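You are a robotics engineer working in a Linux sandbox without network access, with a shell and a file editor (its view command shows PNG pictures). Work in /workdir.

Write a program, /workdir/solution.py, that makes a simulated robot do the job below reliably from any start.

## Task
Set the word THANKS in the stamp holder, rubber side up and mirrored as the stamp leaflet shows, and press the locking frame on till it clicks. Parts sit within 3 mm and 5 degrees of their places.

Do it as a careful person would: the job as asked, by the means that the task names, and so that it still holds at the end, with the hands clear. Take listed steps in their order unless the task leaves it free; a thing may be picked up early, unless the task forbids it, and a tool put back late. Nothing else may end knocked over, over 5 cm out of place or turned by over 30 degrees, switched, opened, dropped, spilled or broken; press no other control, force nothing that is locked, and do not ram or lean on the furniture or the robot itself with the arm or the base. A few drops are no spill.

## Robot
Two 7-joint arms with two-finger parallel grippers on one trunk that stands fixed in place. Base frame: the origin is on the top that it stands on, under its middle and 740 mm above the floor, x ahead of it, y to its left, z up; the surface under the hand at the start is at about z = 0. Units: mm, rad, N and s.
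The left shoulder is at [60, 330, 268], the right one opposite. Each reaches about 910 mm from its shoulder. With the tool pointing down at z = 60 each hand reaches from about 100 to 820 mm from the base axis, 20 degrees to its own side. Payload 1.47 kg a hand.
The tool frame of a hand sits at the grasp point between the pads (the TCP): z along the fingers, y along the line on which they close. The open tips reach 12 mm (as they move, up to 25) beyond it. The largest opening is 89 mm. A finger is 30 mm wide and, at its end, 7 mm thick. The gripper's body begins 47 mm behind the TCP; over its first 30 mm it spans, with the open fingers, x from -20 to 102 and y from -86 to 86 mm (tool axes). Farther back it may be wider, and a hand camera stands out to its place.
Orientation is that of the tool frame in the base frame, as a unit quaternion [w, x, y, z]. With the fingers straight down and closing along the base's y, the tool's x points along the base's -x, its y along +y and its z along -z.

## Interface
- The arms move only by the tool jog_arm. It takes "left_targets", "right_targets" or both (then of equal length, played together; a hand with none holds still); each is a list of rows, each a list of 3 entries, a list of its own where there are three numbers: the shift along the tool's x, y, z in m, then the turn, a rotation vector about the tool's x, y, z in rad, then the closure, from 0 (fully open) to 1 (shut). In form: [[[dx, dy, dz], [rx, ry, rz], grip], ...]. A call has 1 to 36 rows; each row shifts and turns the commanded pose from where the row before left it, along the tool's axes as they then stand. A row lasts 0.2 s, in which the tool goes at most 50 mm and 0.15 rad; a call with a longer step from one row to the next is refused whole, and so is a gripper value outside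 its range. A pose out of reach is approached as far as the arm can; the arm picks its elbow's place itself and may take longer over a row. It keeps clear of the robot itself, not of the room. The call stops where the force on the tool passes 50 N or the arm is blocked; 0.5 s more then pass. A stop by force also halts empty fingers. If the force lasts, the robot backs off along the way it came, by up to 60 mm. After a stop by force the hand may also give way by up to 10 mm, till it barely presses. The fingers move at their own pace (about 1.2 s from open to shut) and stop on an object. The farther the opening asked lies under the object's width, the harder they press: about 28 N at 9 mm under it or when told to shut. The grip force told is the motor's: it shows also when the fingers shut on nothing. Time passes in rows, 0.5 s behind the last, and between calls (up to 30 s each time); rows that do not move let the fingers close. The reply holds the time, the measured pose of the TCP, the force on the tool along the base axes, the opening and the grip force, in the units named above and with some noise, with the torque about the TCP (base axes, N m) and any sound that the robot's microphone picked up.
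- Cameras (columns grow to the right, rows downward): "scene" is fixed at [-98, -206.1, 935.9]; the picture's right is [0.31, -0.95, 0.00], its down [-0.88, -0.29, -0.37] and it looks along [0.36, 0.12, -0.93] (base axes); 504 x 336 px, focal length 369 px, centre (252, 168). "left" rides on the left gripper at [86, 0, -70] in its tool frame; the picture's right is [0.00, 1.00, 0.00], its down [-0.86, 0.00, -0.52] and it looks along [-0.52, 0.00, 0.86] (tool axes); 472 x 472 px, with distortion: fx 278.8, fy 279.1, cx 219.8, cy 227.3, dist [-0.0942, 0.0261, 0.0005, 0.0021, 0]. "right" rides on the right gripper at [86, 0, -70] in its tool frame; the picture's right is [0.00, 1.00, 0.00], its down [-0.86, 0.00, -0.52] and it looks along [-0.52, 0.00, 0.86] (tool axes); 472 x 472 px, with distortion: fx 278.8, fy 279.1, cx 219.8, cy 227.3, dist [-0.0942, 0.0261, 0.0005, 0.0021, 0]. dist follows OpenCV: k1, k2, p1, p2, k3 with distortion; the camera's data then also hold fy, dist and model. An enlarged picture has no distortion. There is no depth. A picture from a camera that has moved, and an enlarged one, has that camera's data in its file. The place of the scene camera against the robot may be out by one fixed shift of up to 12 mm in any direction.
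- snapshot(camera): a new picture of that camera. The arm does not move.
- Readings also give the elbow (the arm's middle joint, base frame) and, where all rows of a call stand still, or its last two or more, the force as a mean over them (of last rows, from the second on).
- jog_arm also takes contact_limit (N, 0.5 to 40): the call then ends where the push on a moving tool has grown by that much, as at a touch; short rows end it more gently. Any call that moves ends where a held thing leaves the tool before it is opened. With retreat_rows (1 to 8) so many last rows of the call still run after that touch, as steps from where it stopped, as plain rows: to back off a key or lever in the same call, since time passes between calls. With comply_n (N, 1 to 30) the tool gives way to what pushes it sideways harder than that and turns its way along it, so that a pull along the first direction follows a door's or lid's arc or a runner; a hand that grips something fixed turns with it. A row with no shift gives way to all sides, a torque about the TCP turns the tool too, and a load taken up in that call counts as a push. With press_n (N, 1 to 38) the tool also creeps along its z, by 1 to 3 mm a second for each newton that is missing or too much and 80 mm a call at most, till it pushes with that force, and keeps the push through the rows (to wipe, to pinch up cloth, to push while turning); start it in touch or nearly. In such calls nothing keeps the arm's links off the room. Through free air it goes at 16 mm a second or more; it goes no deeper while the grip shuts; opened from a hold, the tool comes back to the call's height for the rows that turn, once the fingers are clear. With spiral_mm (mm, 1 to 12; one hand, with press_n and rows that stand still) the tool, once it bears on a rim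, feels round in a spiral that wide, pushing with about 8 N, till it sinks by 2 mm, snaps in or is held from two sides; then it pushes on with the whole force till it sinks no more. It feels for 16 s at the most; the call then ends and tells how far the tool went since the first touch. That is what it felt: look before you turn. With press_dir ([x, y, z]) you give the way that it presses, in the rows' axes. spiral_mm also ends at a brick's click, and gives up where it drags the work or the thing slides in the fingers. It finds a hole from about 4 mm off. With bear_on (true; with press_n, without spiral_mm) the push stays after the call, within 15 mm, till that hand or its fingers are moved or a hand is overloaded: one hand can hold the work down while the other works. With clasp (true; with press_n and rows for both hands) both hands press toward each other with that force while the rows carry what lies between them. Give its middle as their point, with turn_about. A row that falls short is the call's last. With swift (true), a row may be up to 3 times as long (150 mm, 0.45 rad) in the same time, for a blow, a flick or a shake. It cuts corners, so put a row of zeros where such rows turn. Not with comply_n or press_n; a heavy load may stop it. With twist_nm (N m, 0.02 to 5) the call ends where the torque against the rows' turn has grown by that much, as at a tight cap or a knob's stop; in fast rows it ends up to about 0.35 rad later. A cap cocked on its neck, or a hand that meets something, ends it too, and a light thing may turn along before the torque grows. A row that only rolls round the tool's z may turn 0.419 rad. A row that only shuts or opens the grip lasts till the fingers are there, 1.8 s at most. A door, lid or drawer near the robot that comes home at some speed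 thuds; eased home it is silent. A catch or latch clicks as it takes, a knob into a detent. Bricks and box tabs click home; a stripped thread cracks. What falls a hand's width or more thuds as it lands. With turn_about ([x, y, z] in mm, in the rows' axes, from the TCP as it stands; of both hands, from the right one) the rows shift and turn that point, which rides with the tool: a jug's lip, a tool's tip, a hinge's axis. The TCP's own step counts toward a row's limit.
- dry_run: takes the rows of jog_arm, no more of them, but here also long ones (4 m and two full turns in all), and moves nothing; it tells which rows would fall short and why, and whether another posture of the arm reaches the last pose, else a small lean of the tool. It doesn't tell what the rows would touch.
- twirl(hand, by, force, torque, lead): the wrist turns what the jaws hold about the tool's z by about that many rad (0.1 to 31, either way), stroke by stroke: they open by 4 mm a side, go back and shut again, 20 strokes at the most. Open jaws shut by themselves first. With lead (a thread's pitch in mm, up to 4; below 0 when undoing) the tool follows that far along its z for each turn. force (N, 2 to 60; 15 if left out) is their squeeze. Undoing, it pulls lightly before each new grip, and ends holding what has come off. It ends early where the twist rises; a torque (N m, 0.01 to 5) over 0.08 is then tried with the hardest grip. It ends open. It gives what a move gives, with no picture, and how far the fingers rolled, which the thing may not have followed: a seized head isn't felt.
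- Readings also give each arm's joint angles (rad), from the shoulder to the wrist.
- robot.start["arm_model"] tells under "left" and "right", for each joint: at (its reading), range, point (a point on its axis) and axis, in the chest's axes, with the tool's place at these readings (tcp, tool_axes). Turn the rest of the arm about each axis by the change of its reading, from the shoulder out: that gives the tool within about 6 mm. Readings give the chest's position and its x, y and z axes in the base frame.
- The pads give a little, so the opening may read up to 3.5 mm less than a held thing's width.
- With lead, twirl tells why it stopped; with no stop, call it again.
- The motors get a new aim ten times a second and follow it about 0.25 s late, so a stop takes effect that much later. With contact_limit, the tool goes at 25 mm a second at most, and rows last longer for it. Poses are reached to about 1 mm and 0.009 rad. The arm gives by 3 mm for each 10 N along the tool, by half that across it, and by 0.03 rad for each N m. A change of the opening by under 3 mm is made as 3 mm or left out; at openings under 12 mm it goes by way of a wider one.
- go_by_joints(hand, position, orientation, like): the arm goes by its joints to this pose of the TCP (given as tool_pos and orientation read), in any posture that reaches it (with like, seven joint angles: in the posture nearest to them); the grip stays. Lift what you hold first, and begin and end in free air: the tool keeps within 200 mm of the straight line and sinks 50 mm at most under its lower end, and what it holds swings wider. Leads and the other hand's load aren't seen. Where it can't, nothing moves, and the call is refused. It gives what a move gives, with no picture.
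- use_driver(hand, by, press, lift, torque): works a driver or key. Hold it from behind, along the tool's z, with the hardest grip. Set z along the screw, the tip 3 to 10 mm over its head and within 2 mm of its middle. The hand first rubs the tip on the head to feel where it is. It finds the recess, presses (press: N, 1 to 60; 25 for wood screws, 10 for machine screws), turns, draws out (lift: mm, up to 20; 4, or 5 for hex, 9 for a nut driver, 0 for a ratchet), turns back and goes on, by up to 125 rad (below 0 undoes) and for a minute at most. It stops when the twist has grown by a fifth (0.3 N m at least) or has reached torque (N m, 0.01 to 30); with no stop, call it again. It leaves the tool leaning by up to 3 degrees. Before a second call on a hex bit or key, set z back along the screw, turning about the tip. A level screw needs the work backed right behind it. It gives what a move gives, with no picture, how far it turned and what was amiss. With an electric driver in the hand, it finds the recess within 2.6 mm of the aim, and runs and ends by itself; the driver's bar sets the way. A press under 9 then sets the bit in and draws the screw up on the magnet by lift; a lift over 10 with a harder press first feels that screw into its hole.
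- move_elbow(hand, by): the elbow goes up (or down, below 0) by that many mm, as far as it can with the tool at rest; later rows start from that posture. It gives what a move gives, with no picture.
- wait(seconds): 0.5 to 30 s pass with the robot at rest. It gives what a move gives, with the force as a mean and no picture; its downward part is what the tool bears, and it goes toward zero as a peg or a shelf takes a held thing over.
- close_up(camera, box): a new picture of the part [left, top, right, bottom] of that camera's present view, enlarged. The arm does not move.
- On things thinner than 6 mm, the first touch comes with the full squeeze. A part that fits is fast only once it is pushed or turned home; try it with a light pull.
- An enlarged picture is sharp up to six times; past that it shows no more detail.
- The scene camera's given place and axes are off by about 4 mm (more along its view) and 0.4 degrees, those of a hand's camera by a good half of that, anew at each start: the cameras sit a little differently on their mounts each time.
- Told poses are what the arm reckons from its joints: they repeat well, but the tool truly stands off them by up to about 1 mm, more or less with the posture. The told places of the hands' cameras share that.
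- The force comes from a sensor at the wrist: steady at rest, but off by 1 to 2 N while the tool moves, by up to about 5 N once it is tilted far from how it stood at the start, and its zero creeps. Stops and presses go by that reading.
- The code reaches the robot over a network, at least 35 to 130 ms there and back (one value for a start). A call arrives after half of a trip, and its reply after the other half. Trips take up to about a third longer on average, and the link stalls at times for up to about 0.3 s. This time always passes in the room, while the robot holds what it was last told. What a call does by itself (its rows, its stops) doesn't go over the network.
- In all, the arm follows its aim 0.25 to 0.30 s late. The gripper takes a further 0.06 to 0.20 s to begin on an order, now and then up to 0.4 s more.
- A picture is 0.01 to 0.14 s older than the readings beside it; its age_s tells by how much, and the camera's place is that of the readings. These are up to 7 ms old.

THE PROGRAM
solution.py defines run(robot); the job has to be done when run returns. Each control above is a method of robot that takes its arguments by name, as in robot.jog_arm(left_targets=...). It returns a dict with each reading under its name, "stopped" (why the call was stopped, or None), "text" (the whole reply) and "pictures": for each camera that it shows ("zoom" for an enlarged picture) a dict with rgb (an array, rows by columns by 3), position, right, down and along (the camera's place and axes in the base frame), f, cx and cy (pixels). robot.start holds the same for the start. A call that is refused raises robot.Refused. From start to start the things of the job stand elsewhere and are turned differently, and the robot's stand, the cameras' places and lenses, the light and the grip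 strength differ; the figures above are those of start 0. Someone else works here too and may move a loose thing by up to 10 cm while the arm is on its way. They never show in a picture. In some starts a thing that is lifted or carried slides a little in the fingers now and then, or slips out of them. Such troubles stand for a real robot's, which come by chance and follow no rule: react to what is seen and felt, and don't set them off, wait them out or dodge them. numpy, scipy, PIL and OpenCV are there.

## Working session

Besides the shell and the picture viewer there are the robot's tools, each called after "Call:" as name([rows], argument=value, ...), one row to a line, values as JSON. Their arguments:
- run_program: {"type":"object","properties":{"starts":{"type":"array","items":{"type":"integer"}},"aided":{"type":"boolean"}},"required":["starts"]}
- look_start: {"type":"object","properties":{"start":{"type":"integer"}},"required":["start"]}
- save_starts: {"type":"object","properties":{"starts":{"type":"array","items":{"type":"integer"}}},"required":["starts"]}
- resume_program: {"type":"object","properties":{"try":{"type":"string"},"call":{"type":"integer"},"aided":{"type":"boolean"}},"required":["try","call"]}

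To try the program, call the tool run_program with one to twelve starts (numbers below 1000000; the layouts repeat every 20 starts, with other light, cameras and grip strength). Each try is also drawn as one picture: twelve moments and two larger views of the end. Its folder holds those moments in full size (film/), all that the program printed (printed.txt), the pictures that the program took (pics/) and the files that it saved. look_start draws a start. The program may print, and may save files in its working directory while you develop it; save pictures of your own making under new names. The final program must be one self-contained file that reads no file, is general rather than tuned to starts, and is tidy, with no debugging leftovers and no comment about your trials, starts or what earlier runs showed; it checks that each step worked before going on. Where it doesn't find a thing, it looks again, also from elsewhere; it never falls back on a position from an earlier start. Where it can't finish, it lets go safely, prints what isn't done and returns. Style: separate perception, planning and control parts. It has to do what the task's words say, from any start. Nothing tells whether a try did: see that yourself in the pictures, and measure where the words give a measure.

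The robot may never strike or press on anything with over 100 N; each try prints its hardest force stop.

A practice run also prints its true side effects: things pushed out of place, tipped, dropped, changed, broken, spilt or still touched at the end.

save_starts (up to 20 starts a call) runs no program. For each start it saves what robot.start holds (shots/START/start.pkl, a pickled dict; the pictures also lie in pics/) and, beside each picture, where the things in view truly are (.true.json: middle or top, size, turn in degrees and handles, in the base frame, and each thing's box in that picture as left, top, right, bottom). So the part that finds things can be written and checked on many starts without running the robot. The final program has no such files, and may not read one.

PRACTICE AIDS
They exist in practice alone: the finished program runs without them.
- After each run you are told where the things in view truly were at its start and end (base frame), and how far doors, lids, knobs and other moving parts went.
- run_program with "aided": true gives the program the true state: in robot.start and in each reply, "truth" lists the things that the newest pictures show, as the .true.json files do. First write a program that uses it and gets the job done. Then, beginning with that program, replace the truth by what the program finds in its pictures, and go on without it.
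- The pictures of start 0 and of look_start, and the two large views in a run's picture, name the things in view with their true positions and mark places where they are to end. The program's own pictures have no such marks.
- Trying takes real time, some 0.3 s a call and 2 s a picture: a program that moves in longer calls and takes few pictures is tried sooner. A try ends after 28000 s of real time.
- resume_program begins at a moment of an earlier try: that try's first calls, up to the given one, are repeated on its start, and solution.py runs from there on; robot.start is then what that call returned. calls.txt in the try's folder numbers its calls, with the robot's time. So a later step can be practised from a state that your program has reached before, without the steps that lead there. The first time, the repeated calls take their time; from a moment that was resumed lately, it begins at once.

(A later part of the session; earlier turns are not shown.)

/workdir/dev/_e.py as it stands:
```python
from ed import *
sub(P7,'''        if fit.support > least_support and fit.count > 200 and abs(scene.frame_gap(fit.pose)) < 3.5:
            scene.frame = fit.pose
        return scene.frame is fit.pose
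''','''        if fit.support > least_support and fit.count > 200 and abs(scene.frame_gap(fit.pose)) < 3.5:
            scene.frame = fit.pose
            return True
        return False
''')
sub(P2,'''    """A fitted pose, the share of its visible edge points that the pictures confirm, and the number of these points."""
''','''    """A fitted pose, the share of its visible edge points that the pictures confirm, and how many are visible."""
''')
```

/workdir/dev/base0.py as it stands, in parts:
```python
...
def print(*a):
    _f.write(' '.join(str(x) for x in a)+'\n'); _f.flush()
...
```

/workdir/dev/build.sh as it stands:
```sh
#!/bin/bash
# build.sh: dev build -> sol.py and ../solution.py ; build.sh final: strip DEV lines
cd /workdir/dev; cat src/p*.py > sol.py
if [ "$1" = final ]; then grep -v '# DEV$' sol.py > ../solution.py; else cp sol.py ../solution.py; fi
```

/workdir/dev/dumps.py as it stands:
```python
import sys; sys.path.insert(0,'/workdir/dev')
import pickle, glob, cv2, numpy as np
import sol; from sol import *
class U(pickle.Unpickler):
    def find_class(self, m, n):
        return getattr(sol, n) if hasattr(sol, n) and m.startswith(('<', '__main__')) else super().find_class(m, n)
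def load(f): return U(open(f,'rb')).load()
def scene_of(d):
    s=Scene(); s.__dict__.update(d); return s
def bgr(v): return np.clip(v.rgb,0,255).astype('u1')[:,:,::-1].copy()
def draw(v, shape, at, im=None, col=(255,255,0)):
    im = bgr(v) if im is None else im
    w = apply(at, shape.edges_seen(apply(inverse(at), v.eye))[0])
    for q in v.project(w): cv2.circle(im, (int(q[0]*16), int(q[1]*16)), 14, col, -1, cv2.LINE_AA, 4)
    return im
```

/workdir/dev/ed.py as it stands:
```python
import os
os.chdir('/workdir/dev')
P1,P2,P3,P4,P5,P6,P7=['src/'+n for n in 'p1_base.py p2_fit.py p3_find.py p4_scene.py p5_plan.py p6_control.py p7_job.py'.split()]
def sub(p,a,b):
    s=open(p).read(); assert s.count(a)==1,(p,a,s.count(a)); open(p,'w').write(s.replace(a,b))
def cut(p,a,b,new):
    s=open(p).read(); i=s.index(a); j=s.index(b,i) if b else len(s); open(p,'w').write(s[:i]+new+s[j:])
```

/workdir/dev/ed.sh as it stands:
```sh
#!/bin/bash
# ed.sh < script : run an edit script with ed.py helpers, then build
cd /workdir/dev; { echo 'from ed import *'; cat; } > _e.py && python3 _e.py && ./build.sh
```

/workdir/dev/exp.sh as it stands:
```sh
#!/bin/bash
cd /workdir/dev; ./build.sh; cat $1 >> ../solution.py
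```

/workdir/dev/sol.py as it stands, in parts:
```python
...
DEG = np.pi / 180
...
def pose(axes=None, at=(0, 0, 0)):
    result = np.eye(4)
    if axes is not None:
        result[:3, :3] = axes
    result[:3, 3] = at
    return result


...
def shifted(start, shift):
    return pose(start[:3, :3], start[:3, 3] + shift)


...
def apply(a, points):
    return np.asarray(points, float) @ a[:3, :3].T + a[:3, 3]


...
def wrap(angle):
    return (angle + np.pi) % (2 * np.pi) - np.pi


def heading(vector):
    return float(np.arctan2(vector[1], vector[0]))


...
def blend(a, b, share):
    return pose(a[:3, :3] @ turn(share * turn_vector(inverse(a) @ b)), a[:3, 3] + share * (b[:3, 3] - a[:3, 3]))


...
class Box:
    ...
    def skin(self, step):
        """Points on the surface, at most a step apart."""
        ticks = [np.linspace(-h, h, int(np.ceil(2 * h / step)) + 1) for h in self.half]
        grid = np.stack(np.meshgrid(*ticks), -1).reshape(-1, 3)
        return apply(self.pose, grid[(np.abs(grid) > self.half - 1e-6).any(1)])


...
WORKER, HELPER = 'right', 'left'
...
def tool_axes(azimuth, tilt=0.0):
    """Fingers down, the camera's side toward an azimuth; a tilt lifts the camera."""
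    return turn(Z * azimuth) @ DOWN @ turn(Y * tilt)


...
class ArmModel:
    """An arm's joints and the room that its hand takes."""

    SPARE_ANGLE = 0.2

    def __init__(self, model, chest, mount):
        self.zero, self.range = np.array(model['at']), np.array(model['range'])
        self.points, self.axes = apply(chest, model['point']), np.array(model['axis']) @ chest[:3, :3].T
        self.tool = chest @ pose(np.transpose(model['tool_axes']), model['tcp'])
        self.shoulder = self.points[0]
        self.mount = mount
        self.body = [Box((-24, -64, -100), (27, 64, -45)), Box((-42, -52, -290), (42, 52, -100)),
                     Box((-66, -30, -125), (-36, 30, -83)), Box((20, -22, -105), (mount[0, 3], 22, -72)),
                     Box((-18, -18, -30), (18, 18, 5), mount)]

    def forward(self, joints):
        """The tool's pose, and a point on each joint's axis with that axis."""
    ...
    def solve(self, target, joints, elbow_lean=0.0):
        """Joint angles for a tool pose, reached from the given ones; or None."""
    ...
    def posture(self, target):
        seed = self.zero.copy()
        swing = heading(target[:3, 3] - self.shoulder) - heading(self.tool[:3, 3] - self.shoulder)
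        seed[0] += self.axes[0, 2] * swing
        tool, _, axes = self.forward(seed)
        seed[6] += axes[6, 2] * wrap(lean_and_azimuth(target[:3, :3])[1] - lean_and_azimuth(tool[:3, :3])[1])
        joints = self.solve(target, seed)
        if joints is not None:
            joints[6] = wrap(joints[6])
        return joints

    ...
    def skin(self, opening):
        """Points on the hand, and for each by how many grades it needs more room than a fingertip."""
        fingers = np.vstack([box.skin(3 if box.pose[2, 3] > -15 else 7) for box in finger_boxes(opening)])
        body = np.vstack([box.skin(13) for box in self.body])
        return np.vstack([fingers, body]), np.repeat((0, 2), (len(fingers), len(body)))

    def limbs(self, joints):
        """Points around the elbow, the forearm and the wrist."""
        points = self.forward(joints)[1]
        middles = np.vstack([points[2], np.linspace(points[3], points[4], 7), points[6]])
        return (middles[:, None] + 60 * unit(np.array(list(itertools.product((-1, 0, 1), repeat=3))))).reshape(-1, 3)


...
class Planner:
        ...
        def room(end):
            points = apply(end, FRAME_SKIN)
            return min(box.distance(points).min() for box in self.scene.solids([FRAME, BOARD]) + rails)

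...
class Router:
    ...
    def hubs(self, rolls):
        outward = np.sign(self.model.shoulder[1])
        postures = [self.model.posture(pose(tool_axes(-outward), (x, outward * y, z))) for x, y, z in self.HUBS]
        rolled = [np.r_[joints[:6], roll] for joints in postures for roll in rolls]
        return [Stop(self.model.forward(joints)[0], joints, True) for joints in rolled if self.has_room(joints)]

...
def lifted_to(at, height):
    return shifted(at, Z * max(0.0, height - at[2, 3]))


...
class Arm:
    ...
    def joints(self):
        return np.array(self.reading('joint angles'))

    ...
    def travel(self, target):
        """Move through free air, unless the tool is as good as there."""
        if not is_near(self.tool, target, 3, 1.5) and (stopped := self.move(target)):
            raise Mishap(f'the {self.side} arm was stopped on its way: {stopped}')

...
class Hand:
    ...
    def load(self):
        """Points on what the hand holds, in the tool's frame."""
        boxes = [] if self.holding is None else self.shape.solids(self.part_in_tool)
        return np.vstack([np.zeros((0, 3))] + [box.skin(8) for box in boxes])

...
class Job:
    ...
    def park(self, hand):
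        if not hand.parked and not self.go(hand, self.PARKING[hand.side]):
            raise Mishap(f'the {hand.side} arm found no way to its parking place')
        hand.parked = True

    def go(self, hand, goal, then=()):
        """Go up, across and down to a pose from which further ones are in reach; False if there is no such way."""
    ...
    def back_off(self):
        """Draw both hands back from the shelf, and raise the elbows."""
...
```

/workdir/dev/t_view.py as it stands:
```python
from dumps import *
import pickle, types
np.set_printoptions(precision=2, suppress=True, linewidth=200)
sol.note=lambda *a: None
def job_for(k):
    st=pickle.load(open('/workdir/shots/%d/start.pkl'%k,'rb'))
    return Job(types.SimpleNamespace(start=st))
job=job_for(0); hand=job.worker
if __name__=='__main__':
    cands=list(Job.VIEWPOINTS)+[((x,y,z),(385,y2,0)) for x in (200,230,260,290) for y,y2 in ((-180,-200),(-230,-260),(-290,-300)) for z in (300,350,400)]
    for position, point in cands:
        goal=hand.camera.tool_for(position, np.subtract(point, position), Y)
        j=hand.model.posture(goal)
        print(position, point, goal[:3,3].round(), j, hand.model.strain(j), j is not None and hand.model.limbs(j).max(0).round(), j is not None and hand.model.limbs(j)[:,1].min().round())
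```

```bash
cd /workdir/runs; grep -l "was blocked" */log.txt */printed.txt; grep -h -B2 -A2 "was blocked" */log.txt | cut -c1-260 | head -40; sed -n 226,245p 043_start107/calls.txt | tr '\n' ';'; cat 048_start107/calls.txt | tail -5
```

```text
009_start0/log.txt
009_start1/log.txt
009_start6/log.txt
018_start11/log.txt
018_start14/log.txt
018_start7/log.txt
018_start9/log.txt
021_start14/log.txt
025_start11/log.txt
035_start51/log.txt
018_start11/printed.txt
018_start14/printed.txt
018_start7/printed.txt
018_start9/printed.txt
021_start14/printed.txt
035_start51/printed.txt
043_start107/printed.txt
go right [209. -60. 220.] err [0.4 0.9 0.5] [-0.0002 -0.0028 -0.0024] stop None F [0.0, -0.1, -0.3] op 88.7 q [1.344, -0.571, -0.243, 2.567, -0.148, 1.134, -0.19] []
go right [ 209. -150.  280.] err [ 0.2 -0.1  0.4] [ 0.002  0.006 -0.002] stop None F [-0.1, 0.1, 0.0] op 88.7 q [1.667, -1.047, -0.499, 2.553, -0.421, 1.574, -1.744] []
both stopped in row 9 (right hand): the arm was blocked (forearm on something outside); the commanded pose is now the measured one [(array([-2.4, 16. , -0.7]), [1.403, -1.471, -0.609, 2.283, -0.75, 2.159, -2.286]), (array([1.2, 5.9, 0.4]), [1.028, -0.517, 0.05
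go left [296.9  -0.3 127.6] err [-0.21  0.29  1.13] [0.0005 0.0018 0.0019] stop None F [0.2, -0.1, 0.0] op 88.7 q [0.935, 0.227, -0.195, 2.07, 0.415, 1.297, -2.609] []
go left [208.7 -25.2 162.2] err [ 0.99  0.29 -0.75] [ 0.0028  0.     -0.0014] stop None F [-0.1, -0.1, 0.2] op 88.7 q [-0.407, 1.138, 1.876, 2.353, -1.054, 1.47, -2.728] []
--
go right [309.  40. 220.] err [-0.5  0.1 -0.2] [-0.0015 -0.0013 -0.0053] stop None F [-0.4, 0.4, -0.3] op 88.8 q [0.557, -0.073, 0.415, 2.142, 0.03, 1.07, -0.436] []
go right [309. -50. 280.] err [ 0.8 -0.2 -0.5] [0.006 0.    0.006] stop None F [-0.3, 0.1, -0.2] op 88.8 q [0.684, -0.354, 0.136, 2.244, 0.052, 1.244, -2.353] []
both stopped in row 9 (right hand): the arm was blocked (forearm on something outside); the commanded pose is now the measured one [(array([ -3.4,  38.9, -10.3]), [0.541, -0.941, -0.443, 2.412, -0.354, 1.637, -2.896]), (array([ 0.4, 27.3,  8.2]), [-0.846, -1.2
go left [396.3 100.8 127.6] err [-0.42  0.12 -0.4 ] [-0.0016  0.0018 -0.0058] stop None F [0.6, 0.6, 0.9] op 88.8 q [-1.567, -1.012, 1.663, 1.874, 0.937, 1.868, 2.922] []
go left [309.8  75.3 162. ] err [ 0.41 -0.04  0.4 ] [ 0.0071 -0.0071  0.0028] stop None F [0.6, 0.4, 0.0] op 88.8 q [-0.562, -0.929, 1.192, 2.47, 0.881, 1.278, 1.662] []
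--
go right [309. -60. 220.] err [-0.1  0.5 -0.1] [-0.0002 -0.0028  0.0004] stop None F [0.0, 0.2, -0.1] op 88.7 q [1.662, -0.466, -0.747, 2.389, -0.346, 1.129, -0.272] []
go right [ 309. -150.  280.] err [-1.   0.4  0.3] [-0.008  0.002  0.002] stop None F [0.0, 0.0, 0.0] op 88.7 q [1.834, -0.997, -0.799, 2.365, -0.646, 1.602, -1.836] []
both stopped in row 9 (right hand): the arm was blocked (forearm on something outside); the commanded pose is now the measured one [(array([-1.1, 16.3, -2.9]), [1.414, -1.484, -0.613, 2.288, -0.761, 2.162, -2.281]), (array([-2.1,  5.2,  1.7]), [1.428, -0.368, 
go left [ 3.950e+02 -2.000e-01  1.283e+02] err [-0.08  0.36  0.85] [-0.0049 -0.0007 -0.0028] stop None F [0.0, 0.0, 0.0] op 88.7 q [1.161, 0.545, -0.654, 1.71, 0.571, 1.527, -2.831] []
go left [308.8 -23.1 162.1] err [-0.24 -0.5   0.1 ] [ 0.0042 -0.0014 -0.    ] stop None F [0.0, 0.2, 0.2] op 88.7 q [-0.527, 0.897, 1.733, 2.21, -0.93, 1.299, -3.065] []
--
found frame [292.92  51.59  10.  ] -88.09 0.81
  jog r 1 {} [303.6 -57.9 389.4] q [ 0.68 -0.25 -0.01  1.84  0.25  1.71 -2.51] F [-0.9, -0.8, 0.1] op 88.80 None stops so far: 2, the hardest at 50 N
  swing r [311.6 -34.2 363.3] q [ 0.69 -0.16  0.01  1.83  0.26  1.66 -2.52] [-0.2  -0.59  0.01  0.05 -0.07  0.27  0.1 ] stopped (right hand): the arm was blocked; the commanded pose is now the measured one the right wrist leant on something, up to 120 N / stop
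MISHAP the right arm was stopped on its way: stopped (right hand): the arm was blocked; the commanded pose is now the measured one
  jog r 1 {} [311.3 -34.4 363.5] q [ 0.69 -0.16  0.01  1.83  0.26  1.66 -2.52] F [-1.2, -1.0, 0.4] op 88.80 None stops so far: 3, the hardest at 50 N
  swing r [304.  -57.6 389.9] q [ 0.67 -0.25 -0.01  1.84  0.25  1.7  -2.51] [ 0.01 -0.   -0.01  0.    0.   -0.    0.  ] None stops so far: 3, the hardest at 50 N
--
found frame [292.93  51.58  10.  ] -88.09 0.82
  jog r 1 {} [303.7 -57.7 389.8] q [ 0.67 -0.25 -0.01  1.84  0.25  1.71 -2.51] F [-0.9, -0.8, 0.2] op 88.80 None stops so far: 3, the hardest at 50 N
  swing r [310.8 -14.1 357. ] q [ 0.7  -0.12  0.04  1.8   0.26  1.64 -2.52] [-0.18 -0.55  0.03  0.03 -0.06  0.24  0.1 ] stopped (right hand): the arm was blocked; the commanded pose is now the measured one the right wrist leant on something, up to 111 N / stop
MISHAP the right arm was stopped on its way: stopped (right hand): the arm was blocked; the commanded pose is now the measured one
  jog r 1 {} [312.1 -15.5 359. ] q [ 0.7  -0.13  0.03  1.8   0.26  1.64 -2.53] F [-0.9, -0.9, 0.1] op 88.80 None the right wrist leant on something, up to 17 N / stops so far: 4, the hardest at 50 N
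  swing r [303.7 -58.7 389.8] q [ 0.67 -0.26 -0.    1.84  0.25  1.71 -2.51] [ 0. -0. -0.  0.  0.  0. -0.] None the right wrist leant on something, up to 7 N / stops so far: 4, the hardest at 50 N
--
found frame [293.    51.67  10.  ] -88.10 0.81
  jog r 1 {} [304.  -58.2 389.7] q [ 0.67 -0.25 -0.    1.84  0.25  1.71 -2.51] F [-0.8, -0.5, 0.1] op 88.80 None stops so far: 4, the hardest at 50 N
  swing r [311.8 -23.1 360.8] q [ 0.69 -0.14  0.03  1.81  0.26  1.64 -2.53] [-0.2  -0.57  0.03  0.04 -0.06  0.25  0.1 ] stopped (right hand): the arm was blocked; the commanded pose is now the measured one the right wrist leant on something, up to 78 N / stops
MISHAP the right arm was stopped on its way: stopped (right hand): the arm was blocked; the commanded pose is now the measured one
--
found frame [295.58  46.85  10.  ] -87.89 0.88
  jog r 1 {} [303.2 -57.1 390.4] q [ 0.68 -0.25 -0.01  1.84  0.25  1.71 -2.5 ] F [0.2, -0.6, -0.3] op 88.80 None head pan, tilt: [-0.075, 1.208]
  swing r [309.7 -22.9 359.5] q [ 0.7  -0.14  0.02  1.81  0.26  1.65 -2.53] [-0.18 -0.56  0.02  0.03 -0.06  0.26  0.09] stopped (right hand): the arm was blocked; the commanded pose is now the measured one the right wrist leant on something, up to 67 N / head 
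226 230.8 s go_by_joints;227 233.2 s go_by_joints;228 234.3 s wait;229 235.4 s wait;230 235.4 s dry_run;231 236.5 s dry_run;232 238.6 s go_by_joints;233 244.2 s go_by_joints;234 244.3 s dry_run;235 245.3 s wait;236 245.4 s close_up;237 247.7 s close_up;238 250.0 s close_up;239 251.0 s close_up;240 251.1 s close_up;241 251.2 s close_up;242 251.3 s close_up;243 251.3 s close_up;244 251.4 s close_up;245 251.5 s close_up;225 229.2 s dry_run
226 230.7 s go_by_joints
227 233.6 s go_by_joints
228 233.6 s snapshot
229 233.7 s snapshot
```

Call:
save_starts(starts=[220,221,222,223,224,225,226,227,228,229,230,231,232,233,234,235,236,237,238,239])

```text
shots/220: start.pkl, pics/000_scene.true.json, pics/000_right.true.json, pics/000_left.true.json
shots/221: start.pkl, pics/000_scene.true.json, pics/000_right.true.json, pics/000_left.true.json
shots/222: start.pkl, pics/000_scene.true.json, pics/000_right.true.json, pics/000_left.true.json
shots/223: start.pkl, pics/000_scene.true.json, pics/000_right.true.json, pics/000_left.true.json
shots/224: start.pkl, pics/000_scene.true.json, pics/000_right.true.json, pics/000_left.true.json
shots/225: start.pkl, pics/000_scene.true.json, pics/000_right.true.json, pics/000_left.true.json
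shots/226: start.pkl, pics/000_scene.true.json, pics/000_right.true.json, pics/000_left.true.json
shots/227: start.pkl, pics/000_scene.true.json, pics/000_right.true.json, pics/000_left.true.json
shots/228: start.pkl, pics/000_scene.true.json, pics/000_right.true.json, pics/000_left.true.json
shots/229: start.pkl, pics/000_scene.true.json, pics/000_right.true.json, pics/000_left.true.json
shots/230: start.pkl, pics/000_scene.true.json, pics/000_right.true.json, pics/000_left.true.json
shots/231: start.pkl, pics/000_scene.true.json, pics/000_right.true.json, pics/000_left.true.json
shots/232: start.pkl, pics/000_scene.true.json, pics/000_right.true.json, pics/000_left.true.json
shots/233: start.pkl, pics/000_scene.true.json, pics/000_right.true.json, pics/000_left.true.json
shots/234: start.pkl, pics/000_scene.true.json, pics/000_right.true.json, pics/000_left.true.json
shots/235: start.pkl, pics/000_scene.true.json, pics/000_right.true.json, pics/000_left.true.json
shots/236: start.pkl, pics/000_scene.true.json, pics/000_right.true.json, pics/000_left.true.json
shots/237: start.pkl, pics/000_scene.true.json, pics/000_right.true.json, pics/000_left.true.json
shots/238: start.pkl, pics/000_scene.true.json, pics/000_right.true.json, pics/000_left.true.json
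shots/239: start.pkl, pics/000_scene.true.json, pics/000_right.true.json, pics/000_left.true.json
```

Call:
save_starts(starts=[240,260,280,300,320,247,267,287,249,269,289,251,271,291,254,274,294,241,261,281])

```text
shots/240: start.pkl, pics/000_scene.true.json, pics/000_right.true.json, pics/000_left.true.json
shots/260: start.pkl, pics/000_scene.true.json, pics/000_right.true.json, pics/000_left.true.json
shots/280: start.pkl, pics/000_scene.true.json, pics/000_right.true.json, pics/000_left.true.json
shots/300: start.pkl, pics/000_scene.true.json, pics/000_right.true.json, pics/000_left.true.json
shots/320: start.pkl, pics/000_scene.true.json, pics/000_right.true.json, pics/000_left.true.json
shots/247: start.pkl, pics/000_scene.true.json, pics/000_right.true.json, pics/000_left.true.json
shots/267: start.pkl, pics/000_scene.true.json, pics/000_right.true.json, pics/000_left.true.json
shots/287: start.pkl, pics/000_scene.true.json, pics/000_right.true.json, pics/000_left.true.json
shots/249: start.pkl, pics/000_scene.true.json, pics/000_right.true.json, pics/000_left.true.json
shots/269: start.pkl, pics/000_scene.true.json, pics/000_right.true.json, pics/000_left.true.json
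shots/289: start.pkl, pics/000_scene.true.json, pics/000_right.true.json, pics/000_left.true.json
shots/251: start.pkl, pics/000_scene.true.json, pics/000_right.true.json, pics/000_left.true.json
shots/271: start.pkl, pics/000_scene.true.json, pics/000_right.true.json, pics/000_left.true.json
shots/291: start.pkl, pics/000_scene.true.json, pics/000_right.true.json, pics/000_left.true.json
shots/254: start.pkl, pics/000_scene.true.json, pics/000_right.true.json, pics/000_left.true.json
shots/274: start.pkl, pics/000_scene.true.json, pics/000_right.true.json, pics/000_left.true.json
shots/294: start.pkl, pics/000_scene.true.json, pics/000_right.true.json, pics/000_left.true.json
shots/241: start.pkl, pics/000_scene.true.json, pics/000_right.true.json, pics/000_left.true.json
shots/261: start.pkl, pics/000_scene.true.json, pics/000_right.true.json, pics/000_left.true.json
shots/281: start.pkl, pics/000_scene.true.json, pics/000_right.true.json, pics/000_left.true.json
```

Call:
save_starts(starts=[5000,5001,5002,5003,5004,5005,5006,5007,5008,5009,5010,5011,5012,5013,5014,5015,5016,5017,5018,5019])

```text
shots/5000: start.pkl, pics/000_scene.true.json, pics/000_right.true.json, pics/000_left.true.json
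shots/5001: start.pkl, pics/000_scene.true.json, pics/000_right.true.json, pics/000_left.true.json
shots/5002: start.pkl, pics/000_scene.true.json, pics/000_right.true.json, pics/000_left.true.json
shots/5003: start.pkl, pics/000_scene.true.json, pics/000_right.true.json, pics/000_left.true.json
shots/5004: start.pkl, pics/000_scene.true.json, pics/000_right.true.json, pics/000_left.true.json
shots/5005: start.pkl, pics/000_scene.true.json, pics/000_right.true.json, pics/000_left.true.json
shots/5006: start.pkl, pics/000_scene.true.json, pics/000_right.true.json, pics/000_left.true.json
shots/5007: start.pkl, pics/000_scene.true.json, pics/000_right.true.json, pics/000_left.true.json
shots/5008: start.pkl, pics/000_scene.true.json, pics/000_right.true.json, pics/000_left.true.json
shots/5009: start.pkl, pics/000_scene.true.json, pics/000_right.true.json, pics/000_left.true.json
shots/5010: start.pkl, pics/000_scene.true.json, pics/000_right.true.json, pics/000_left.true.json
shots/5011: start.pkl, pics/000_scene.true.json, pics/000_right.true.json, pics/000_left.true.json
shots/5012: start.pkl, pics/000_scene.true.json, pics/000_right.true.json, pics/000_left.true.json
shots/5013: start.pkl, pics/000_scene.true.json, pics/000_right.true.json, pics/000_left.true.json
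shots/5014: start.pkl, pics/000_scene.true.json, pics/000_right.true.json, pics/000_left.true.json
shots/5015: start.pkl, pics/000_scene.true.json, pics/000_right.true.json, pics/000_left.true.json
shots/5016: start.pkl, pics/000_scene.true.json, pics/000_right.true.json, pics/000_left.true.json
shots/5017: start.pkl, pics/000_scene.true.json, pics/000_right.true.json, pics/000_left.true.json
shots/5018: start.pkl, pics/000_scene.true.json, pics/000_right.true.json, pics/000_left.true.json
shots/5019: start.pkl, pics/000_scene.true.json, pics/000_right.true.json, pics/000_left.true.json
```

```bash
cd /workdir; cat > dev/t_starts.py <<'E'
import pickle,glob,numpy as np
np.set_printoptions(precision=2,suppress=True,linewidth=200)
n=0; P={'left':[],'right':[]}
for f in sorted(glob.glob('/workdir/shots/*/start.pkl'),key=lambda f:int(f.split('/')[-2])):
    s=pickle.load(open(f,'rb')); n+=1
    for side in ('right','left'):
        q=np.array(s[side+'_joint angles']); p=np.array(s[side+'_tool_pos']); P[side].append(np.r_[p,q,s[side+'_elbow']])
        if q[1]>0.3 or abs(q[2])>1.05 or abs(p[1])>450 or abs(q[4])>0.8 or abs(s[side+'_orientation'][2])<0.99 or (side=='right' and p[1]<-330):
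            print(f.split('/')[-2].rjust(4),side,p.round().astype(int),q,np.array(s[side+'_elbow']).round(), s[side+'_orientation'])
print(n)
for k,v in P.items(): print(k,np.min(v,0),np.max(v,0),sep='\n')
E
python dev/t_starts.py
```

```text
   1 left [409 494 260] [-0.52 -0.3   0.07  2.26  0.02  1.19  2.68] [ 29. 308. 563.] [0.0, 0.0, 1.0, 0.0]
  17 left [487 321 277] [ 1.31 -0.45 -1.1   2.07 -0.41  1.31 -2.78] [ 77. 443. 543.] [0.002, -0.001, 1.0, -0.001]
 100 right [ 506 -364  257] [-1.57  0.78  1.86  2.   -0.74  1.45 -2.63] [ 111. -524.  488.] [0.0, 0.0, 1.0, 0.0]
 107 left [482 343 252] [-1.22 -0.39  1.06  2.15  0.36  1.22  2.81] [ 73. 233. 549.] [0.0, 0.0, 1.0, 0.0]
 211 left [367 525 307] [-0.78 -0.4   0.18  2.2   0.07  1.34  2.51] [ 20. 277. 558.] [0.0, 0.0, 1.0, 0.0]
 214 left [448 274 259] [ 1.51 -0.74 -1.06  2.19 -0.64  1.41 -2.44] [ 94. 512. 501.] [0.001, 0.0, 1.0, 0.0]
 231 left [378 518 337] [-0.77 -0.38  0.19  2.1   0.07  1.42  2.54] [ 23. 281. 559.] [-0.001, -0.001, 1.0, -0.001]
 271 right [455  85 259] [ 0.75  0.34  0.08  1.52 -0.03  1.29 -2.31] [ 165. -227.  527.] [0.0, 0.0, 1.0, 0.0]
 271 left [349 538 354] [-0.9  -0.42  0.22  2.08  0.09  1.48  2.43] [ 23. 265. 556.] [0.0, 0.0, 1.0, 0.0]
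 291 left [366 483 361] [-0.88 -0.48  0.31  2.09  0.14  1.51  2.53] [ 13. 250. 551.] [0.0, 0.0, 1.0, 0.0]
5001 left [449 472 357] [-0.6  -0.22  0.22  1.9   0.05  1.46  2.75] [ 55. 313. 565.] [0.0, 0.0, 1.0, -0.001]
5002 right [ 502 -298  252] [ 1.43 -0.36 -1.22  2.07 -0.36  1.22 -2.78] [  97. -423.  548.] [0.0, 0.0, 1.0, 0.0]
5011 left [382 516 342] [-1.13 -0.42  0.48  2.07  0.19  1.45  2.44] [ 49. 250. 555.] [0.0, -0.001, 1.0, 0.0]
100
left
[315.7   54.3  250.9   -1.22  -0.89  -1.1    1.9   -0.64   1.15  -2.8  -50.9  193.8  482.1 ]
[486.7  537.7  361.4    1.51   0.02   1.06   2.35   0.4    1.71   2.87 109.   536.1  565.1 ]
right
[ 312.9  -364.5   251.9    -1.57   -0.85   -1.22    1.4    -0.74    1.16   -2.78   10.   -525.1   488.1 ]
[ 505.7    85.1   360.7     1.62    0.78    1.86    2.31    0.03    1.64   -2.16  165.   -226.9   566.1 ]
```

```bash
cd /workdir/dev; ./ed.sh <<'E'
sub(P5,'''    SPARE_ANGLE = 0.2

''','''    SPARE_ANGLE = 0.2
    ELBOW_UP = np.array([0.0, -0.3, 0.0, 2.1, 0.0, 1.3, 0.0])

''')
sub(P5,'''        seed = self.zero.copy()
        swing = heading(target[:3, 3] - self.shoulder) - heading(self.tool[:3, 3] - self.shoulder)
        seed[0] += self.axes[0, 2] * swing
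''','''        """Joint angles for a tool pose with the elbow up, or None."""
        seed = self.ELBOW_UP.copy()
        tool, _, axes = self.forward(seed)
        seed[0] += axes[0, 2] * wrap(heading(target[:3, 3] - self.shoulder) - heading(tool[:3, 3] - self.shoulder))
''')
sub(P5,'''for joints in postures for roll in rolls]''','''for joints in postures if joints is not None for roll in rolls]''')
E
cat > t_back.py <<'E'
from t_view import *
import sys
ks=sorted(int(f.split('/')[-2]) for f in glob.glob('/workdir/shots/*/start.pkl'))
rows=[]
for k in ks:
    j=job_for(k)
    for hand in j.hands.values():
        arm,m=hand.arm,hand.model
        goal=lifted_to(shifted(arm.tool, X*min(0.0,290-arm.tool[0,3])),290)
        q=m.posture(goal)
        if q is None: print(k,hand.side,'NONE'); continue
        q[6]=np.clip(arm.joints[6],-2.6,2.6)
        path=np.linspace(arm.joints,q,30)
        pts=np.array([apply(m.forward(p)[0],m.skin(89)[0]) for p in path]); li=np.array([m.limbs(p) for p in path])
        al=np.concatenate([pts,li],1)
        shelf=np.array([np.minimum(a[:,0]-415,a[:,2]-555).max() for a in al])
        low=pts[...,2].min(1); wall=li[...,1].min(1)
        rows.append((k,hand.side,shelf.max()-max(shelf[0],0),low.min()-low[0],wall.min(),wall[0],np.abs(q-arm.joints).max(), pts[...,0].max(1).max()-pts[0,:,0].max()))
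        if k in (100,5002,107,17,214): print(rows[-1],q, m.forward(q)[0][:3,3]); print(shelf[::3],low[::3],wall[::3],sep='\n')
for c,s in ((2,-1),(3,1),(4,1),(6,-1),(7,-1)):
    print(c,[(r[0],r[1][0],round(float(r[c]),1)) for r in sorted(rows,key=lambda r:s*r[c])[:5]])
# posture equality with the old seed
import importlib.util
print(job.hands['left'].model.posture(Job.PARKING['left']),job.worker.model.posture(Job.PARKING['right']))
E
timeout 500 python t_back.py
```

```text
(17, 'right', np.float64(-5.692021716123122), np.float64(0.0), np.float64(-501.34835697926314), np.float64(-495.95803262716134), np.float64(0.3939991548538019), np.float64(0.0)) [ 0.7  -0.6  -0.    2.27 -0.    1.47 -2.42] [ 290.  -134.8  336.5]
[ -5.69 -13.31 -21.13 -29.13 -37.17 -45.22 -53.26 -61.26 -66.19 -67.54]
[324.16 325.26 326.14 326.84 327.34 327.59 327.55 327.2  326.5  325.43]
[-495.96 -497.8  -499.27 -500.36 -501.05 -501.34 -501.22 -500.68 -499.72 -498.32]
(17, 'left', np.float64(27.963603073110562), np.float64(0.0), np.float64(261.519290562137), np.float64(262.02563426364594), np.float64(1.2680374463763884), np.float64(0.0)) [ 0.04 -0.89 -0.    2.56  0.    1.47 -2.6 ] [289.95 321.32 290.  ]
[ 12.03  19.86  28.01  35.4   33.73  11.58  -9.19 -27.72 -44.06 -57.  ]
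[264.57 267.57 272.76 278.97 285.01 289.86 292.65 292.75 289.8  283.66]
[262.03 269.5  275.34 279.35 281.35 281.26 279.16 275.33 270.32 264.9 ]
(100, 'right', np.float64(0.0), np.float64(-132.23649525902906), np.float64(-595.3718708866454), np.float64(-595.3718708866454), np.float64(1.8620004018806349), np.float64(4.190376918768379)) [-0.15 -0.88 -0.    2.55 -0.    1.47 -2.6 ] [ 290.01 -364.57  290.  ]
[  8.99 -31.17 -57.48 -65.75 -63.02 -58.31 -52.52 -39.07 -17.27 -22.45]
[245.14 175.59 131.9  113.83 117.49 136.87 165.4  197.4  229.11 258.89]
[-595.37 -554.88 -507.86 -458.74 -412.21 -395.76 -404.06 -409.65 -414.14 -419.66]
(100, 'left', np.float64(0.0), np.float64(0.0), np.float64(20.93345192493195), np.float64(23.83518569597137), np.float64(0.23458631255639928), np.float64(0.0)) [ 0.82 -0.48  0.    2.22 -0.    1.4  -2.49] [290.   84.3 322.3]
[ 10.32   1.18  -7.87 -16.85 -25.75 -34.56 -43.28 -51.89 -60.39 -68.78]
[309.76 310.54 311.14 311.58 311.84 311.92 311.84 311.58 311.16 310.56]
[23.84 22.73 21.9  21.32 21.01 20.94 21.11 21.52 22.16 23.02]
(107, 'right', np.float64(12.331972713798223), np.float64(0.0), np.float64(-494.15892523727945), np.float64(-401.66102186786173), np.float64(0.44943766061378193), np.float64(0.0)) [ 0.78 -0.53 -0.    2.35 -0.    1.32 -2.6 ] [ 289.99 -101.1   290.  ]
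[  8.62  13.07  16.88  20.05  13.92  -1.87 -17.44 -32.72 -47.68 -62.29]
[261.55 266.01 269.83 273.   275.54 277.44 278.71 279.34 279.35 278.74]
[-401.66 -409.32 -417.53 -426.25 -435.44 -445.06 -455.05 -465.38 -475.99 -486.83]
(107, 'left', np.float64(25.23033507024479), np.float64(0.0), np.float64(155.03791243517216), np.float64(166.17562243606693), np.float64(1.1622661446668408), np.float64(0.0)) [-0.06 -0.89  0.    2.56 -0.    1.47  2.6 ] [290.   343.29 290.  ]
[ -5.27  -4.05   5.45  14.62  22.9   16.35  -4.48 -23.79 -40.83 -55.52]
[239.61 243.63 250.18 258.06 266.16 273.45 279.12 282.51 283.21 281.04]
[166.18 159.12 155.44 155.52 159.58 167.75 179.77 195.89 216.29 239.67]
(214, 'right', np.float64(-58.83292411378784), np.float64(-0.7710540934728556), np.float64(-483.9834613692716), np.float64(-462.55546465742503), np.float64(0.1369812082520493), np.float64(0.0)) [ 0.85 -0.44 -0.    2.2  -0.    1.39 -2.36] [289.99 -66.11 321.8 ]
[-58.83 -61.38 -63.54 -65.65 -67.74 -69.79 -71.84 -73.87 -75.89 -77.88]
[310.57 310.57 310.55 310.51 310.46 310.39 310.29 310.18 310.05 309.91]
[-462.56 -464.72 -466.9  -469.1  -471.3  -473.52 -475.75 -477.98 -480.23 -482.48]
(214, 'left', np.float64(30.04557541157402), np.float64(0.0), np.float64(213.52967883785314), np.float64(213.64724814006345), np.float64(1.26486229067856), np.float64(0.0)) [ 0.24 -0.86  0.    2.55 -0.    1.46 -2.44] [290.01 273.52 289.98]
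[ -5.42  12.13  27.16  17.06  -1.38 -18.08 -33.03 -45.37 -55.25 -61.95]
[247.44 261.49 273.93 284.28 292.07 296.97 298.73 297.26 292.55 284.74]
[213.65 222.84 229.69 234.   235.76 235.08 232.31 227.92 222.56 216.98]
(5002, 'right', np.float64(24.520567756480204), np.float64(0.0), np.float64(-515.5797884657671), np.float64(-492.4192839993836), np.float64(1.2949833785271179), np.float64(0.0)) [ 0.14 -0.88 -0.    2.55 -0.    1.47 -2.6 ] [ 290.01 -297.84  290.  ]
[  4.1   -1.75   5.47  15.11  23.6   28.25   3.69 -19.69 -40.01 -56.83]
[240.14 241.76 247.53 255.85 265.07 273.72 280.52 284.54 285.13 282.06]
[-492.42 -503.64 -511.46 -515.28 -514.63 -509.18 -498.8  -483.52 -463.57 -439.31]
(5002, 'left', np.float64(-1.5920600290892821), np.float64(-0.6001717930805626), np.float64(63.55538175846207), np.float64(63.841579334911195), np.float64(0.39300070503906065), np.float64(0.0)) [ 0.73 -0.58  0.    2.29  0.    1.43 -2.41] [290.  123.6 322.7]
[ -1.59  -9.56 -17.58 -25.8  -34.17 -42.67 -51.26 -59.89 -68.53 -77.13]
[311.3  312.12 312.85 313.43 313.82 313.98 313.88 313.47 312.73 311.64]
[63.84 64.22 64.51 64.72 64.83 64.84 64.75 64.56 64.26 63.87]
2 [(214, 'l', 30.0), (17, 'l', 28.0), (107, 'l', 25.2), (5002, 'r', 24.5), (237, 'l', 24.0)]
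3 [(100, 'r', -132.2), (12, 'r', -0.8), (214, 'r', -0.8), (16, 'r', -0.7), (3, 'l', -0.7)]
4 [(5010, 'r', -598.6), (100, 'r', -595.4), (320, 'r', -594.4), (205, 'r', -592.8), (220, 'r', -591.9)]
6 [(100, 'r', 1.9), (5002, 'r', 1.3), (17, 'l', 1.3), (214, 'l', 1.3), (210, 'r', 1.3)]
7 [(100, 'r', 4.2), (0, 'r', 0.0), (0, 'l', 0.0), (1, 'r', 0.0), (1, 'l', 0.0)]
[-2.05 -0.36  0.    2.11 -0.    1.39 -2.05] [-0.42 -0.63  0.    2.53 -0.    1.24 -2.51]
```

```bash
cd /workdir/dev; ./ed.sh <<'E'
sub(P5,'''    @functools.lru_cache(maxsize=None)
    def skin(self, opening):''','''    def retreat(self, joints, goal):
        """Postures by which the hand goes about straight to a pose while the elbow comes up; the wrist doesn't roll.

        An upper arm that is twisted far round is first untwisted while it stands upright.
        """
        postures = [joints]
        if abs(joints[2]) > 1.4 and (upright := self.posture(self.forward(joints)[0])) is not None:
            upright[1], upright[3] = 0.0, upright[1] + upright[3]
            postures += [upright + joints[2] * np.array([-1, 0, 1, 0, 0, 0, 0]), upright]
        start, lean = self.forward(postures[-1])[0], postures[-1][2]
        for share in (0.25, 0.6, 1.0):
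            if (posture := self.solve(blend(start, goal, share), postures[-1], (1 - share) * lean)) is not None:
                postures.append(posture)
        return [np.r_[posture[:6], np.clip(joints[6], -2.6, 2.6)] for posture in postures[1:]]

    @functools.lru_cache(maxsize=None)
    def skin(self, opening):''')
sub(P7,'''            joints = hand.model.posture(goal)
            if joints is None or not arm.swing(goal, joints):
                arm.travel(goal)
''','''            for joints in hand.model.retreat(arm.joints, goal):
                arm.swing(hand.model.forward(joints)[0], joints)
''')
E
cat > t_back.py <<'E'
from t_view import *
import sys
ks=sorted(int(f.split('/')[-2]) for f in glob.glob('/workdir/shots/*/start.pkl'))
rows=[]
for k in ks:
    j=job_for(k)
    for hand in j.hands.values():
        arm,m=hand.arm,hand.model
        goal=lifted_to(shifted(arm.tool, X*min(0.0,290-arm.tool[0,3])),290)
        qs=[arm.joints]+m.retreat(arm.joints,goal); q=qs[-1]
        if len(qs)<4: print(k,hand.side,len(qs))
        path=np.vstack([np.linspace(a,b,6) for a,b in zip(qs,qs[1:])])
        pts=np.array([apply(m.forward(p)[0],m.skin(89)[0]) for p in path]); li=np.array([m.limbs(p) for p in path])
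        al=np.concatenate([pts,li],1)
        shelf=np.array([np.minimum(a[:,0]-415,a[:,2]-555).max() for a in al])
        low=pts[...,2].min(1); wall=li[...,1].min(1)
        rows.append((k,hand.side,shelf.max()-max(shelf[0],0),low.min()-low[0],wall.min()-min(wall[0],-560),wall[0],np.abs(q-arm.joints).max(), pts[...,0].max(1).max()-pts[0,:,0].max(),np.linalg.norm(m.forward(q)[0][:3,3]-goal[:3,3])))
        if k in (100,) and hand.side=='right': print(np.array(qs)); print(np.array([m.forward(p)[0][:3,3] for p in path[::3]]).T); print(shelf[::3],low[::3],wall[::3],sep='\n')
for c,s in ((2,-1),(3,1),(4,1),(6,-1),(7,-1),(8,-1)):
    print(c,[(r[0],r[1][0],round(float(r[c]),1)) for r in sorted(rows,key=lambda r:s*r[c])[:5]])
E
timeout 500 python t_back.py
cat > /tmp/x2.py <<'E'

def run(robot):
    job = Job(robot); job.back_off()
    left = job.hands[HELPER]
    job.park(left)
    def shot(name):
        cv2.imwrite(name + '.png', robot.snapshot(camera='left')['pictures']['left']['rgb'][:, :, ::-1])
    for k, (az, p) in enumerate(((-150, (0, 620, 400)), (-90, (60, 620, 400)), (-30, (-110, 620, 400)), (0, (-110, 560, 400)))):
        goal = pose(tool_axes(az * DEG, -25 * DEG), p)
        print(job.go(left, goal), left.arm.joints); shot('room%d' % k)
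E
./exp.sh /tmp/x2.py
```

```text
[[-1.57  0.78  1.86  2.   -0.74  1.45 -2.63]
 [-1.94  0.    1.86  1.97  0.    1.18 -2.6 ]
 [-0.08  0.    0.    1.97  0.    1.18 -2.6 ]
 [-0.09 -0.21 -0.    2.16 -0.    1.19 -2.6 ]
 [-0.11 -0.51 -0.    2.38 -0.    1.27 -2.6 ]
 [-0.15 -0.88 -0.    2.55 -0.    1.47 -2.6 ]]
[[ 505.6   509.16  532.79  532.72  532.68  496.39  472.02  420.7   387.08  327.94]
 [-364.78 -359.06 -366.93 -366.93 -366.96 -366.76 -366.37 -366.24 -365.53 -365.79]
 [ 257.16  270.82  253.53  253.58  253.59  260.58  262.69  273.5   275.44  288.42]]
[  8.99  24.13   5.39   5.43   5.44   5.79  -2.27   8.5   10.42 -21.75]
[245.14 258.34 241.49 241.54 241.56 248.55 250.67 261.48 263.42 276.41]
[-595.37 -477.34 -426.93 -426.93 -426.98 -426.77 -426.38 -426.24 -425.53 -425.77]
2 [(100, 'r', 15.1), (2, 'l', 12.5), (249, 'r', 12.0), (281, 'r', 12.0), (240, 'l', 11.8)]
3 [(100, 'r', -3.7), (12, 'r', -0.8), (214, 'r', -0.8), (16, 'r', -0.7), (3, 'l', -0.7)]
4 [(0, 'r', 0.0), (2, 'r', 0.0), (5, 'r', 0.0), (6, 'r', 0.0), (10, 'r', 0.0)]
6 [(100, 'r', 1.9), (5002, 'r', 1.3), (17, 'l', 1.3), (214, 'l', 1.3), (210, 'r', 1.3)]
7 [(100, 'r', 32.4), (0, 'r', 0.0), (0, 'l', 0.0), (1, 'r', 0.0), (1, 'l', 0.0)]
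8 [(201, 'l', 0.2), (300, 'r', 0.1), (267, 'l', 0.1), (11, 'l', 0.1), (5000, 'r', 0.1)]
```

Call:
run_program(starts=[100], aided=true)

```text
start 100: the program ran to its end; ended at 35 s after 29 calls; force stops 0; side effects: none; picture: runs/052_start100/film.png
truly, at the start (base frame, mm): pink letter peg middle [160.0, -160.0, 28.0], turned -108.0 degrees; yellow letter peg middle [291.0, -236.0, 18.0], turned 148.0 degrees; green letter peg middle [196.0, -110.0, 28.0], turned 7.0 degrees; blue letter peg middle [115.0, 30.0, 28.0], turned -9.0 degrees; orange letter peg middle [152.0, 72.0, 28.0], turned -5.0 degrees; purple letter peg middle [145.0, 128.0, 28.0], turned -120.0 degrees; locking frame middle [295.0, 0.0, 18.0], turned -88.0 degrees; stamp leaflet middle [479.0, 55.0, 133.0], turned -88.0 degrees; red twine spool middle [577.0, -530.0, 40.0], turned 90.0 degrees; stamp holder middle [209.0, 0.0, 21.0], turned -90.0 degrees; stamp project board middle [227.0, 0.0, 14.0], turned -90.0 degrees
truly, at the end (base frame, mm): pink letter peg middle [160.0, -160.0, 28.0], turned -108.0 degrees; yellow letter peg middle [291.0, -236.0, 18.0], turned 148.0 degrees; green letter peg middle [196.0, -110.0, 28.0], turned 7.0 degrees; blue letter peg middle [115.0, 30.0, 28.0], turned -9.0 degrees; orange letter peg middle [152.0, 72.0, 28.0], turned -5.0 degrees; purple letter peg middle [145.0, 128.0, 28.0], turned -120.0 degrees; locking frame middle [295.0, 0.0, 18.0], turned -88.0 degrees; red twine spool middle [577.0, -530.0, 40.0], turned 90.0 degrees
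True [-2.09 -0.65 -0.03  2.18  0.42  1.61  1.56]
False [-2.09 -0.65 -0.03  2.18  0.42  1.61  1.56]
True [-1.83 -0.76 -0.06  2.31 -0.34  1.27 -2.35]
True [-1.93 -0.79  0.04  2.29 -0.38  1.5  -1.9 ]
```

```bash
cd /workdir/runs/052_start100; cut -c1-200 log.txt | head -14; python - <<'E'
import cv2,numpy as np
cv2.imwrite('/tmp/room.png',np.hstack([cv2.imread('room%d.png'%k) for k in (0,2,3)]))
E
```

```text
  swing r [ 532.7 -367.6  253.8] q [-1.86 -0.01  1.77  1.97  0.01  1.18 -2.61] [ 0.08 -0.01 -0.09 -0.    0.01  0.   -0.01] None 
  swing r [ 533.2 -367.   253.9] q [-1.85  0.    1.78  1.97  0.    1.18 -2.6 ] [-1.78  0.    1.78 -0.   -0.    0.   -0.  ] None 
  swing r [ 472.2 -366.1  262.7] q [-0.07 -0.21 -0.02  2.16 -0.01  1.19 -2.6 ] [ 0.02 -0.   -0.02  0.   -0.   -0.    0.  ] None 
  swing r [ 387.  -365.5  275.7] q [-0.12 -0.51  0.01  2.38  0.01  1.27 -2.61] [-0.01 -0.    0.01  0.    0.01 -0.   -0.01] None 
  swing r [ 289.9 -364.8  290.5] q [-0.12 -0.88 -0.02  2.56 -0.02  1.46 -2.59] [ 0.03 -0.   -0.02  0.   -0.02 -0.    0.01] None 
  swing l [359.   84.6 322.7] q [ 0.66 -0.31  0.02  2.09  0.01  1.37 -2.5 ] [-0.02 -0.    0.02  0.    0.01 -0.   -0.01] None 
  swing l [327.   84.  321.9] q [ 0.74 -0.39  0.01  2.16  0.    1.38 -2.49] [-0. -0.  0.  0.  0. -0.  0.] None 
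  swing l [289.3  84.2 322.1] q [ 0.82 -0.48  0.    2.23 -0.    1.4  -2.49] [ 0.   -0.    0.    0.01 -0.   -0.   -0.  ] None 
  swing l [270.  420.  229.5] q [-0.38 -0.91 -0.02  2.74 -0.01  1.31 -2.48] [ 0.02 -0.   -0.02  0.   -0.01 -0.    0.01] None 
  swing l [-110.5  659.6  329.7] q [-1.96 -0.36 -0.07  2.11 -0.03  1.4  -2.02] [ 0.08  0.   -0.07 -0.   -0.03  0.    0.03] None 
  swing l [ -0.2 619.5 400.1] q [-2.09 -0.65 -0.03  2.18  0.42  1.61  1.56] [ 0.05 -0.   -0.03  0.   -0.01 -0.01  0.02] None 
  swing l [-110.2  620.   399.6] q [-1.83 -0.76 -0.06  2.31 -0.34  1.27 -2.35] [ 0.09 -0.   -0.06  0.   -0.05  0.01  0.05] None 
  swing l [-110.2  560.1  399.4] q [-1.93 -0.79  0.04  2.29 -0.38  1.5  -1.9 ] [-0.07  0.    0.04  0.    0.04 -0.02 -0.04] None 
```

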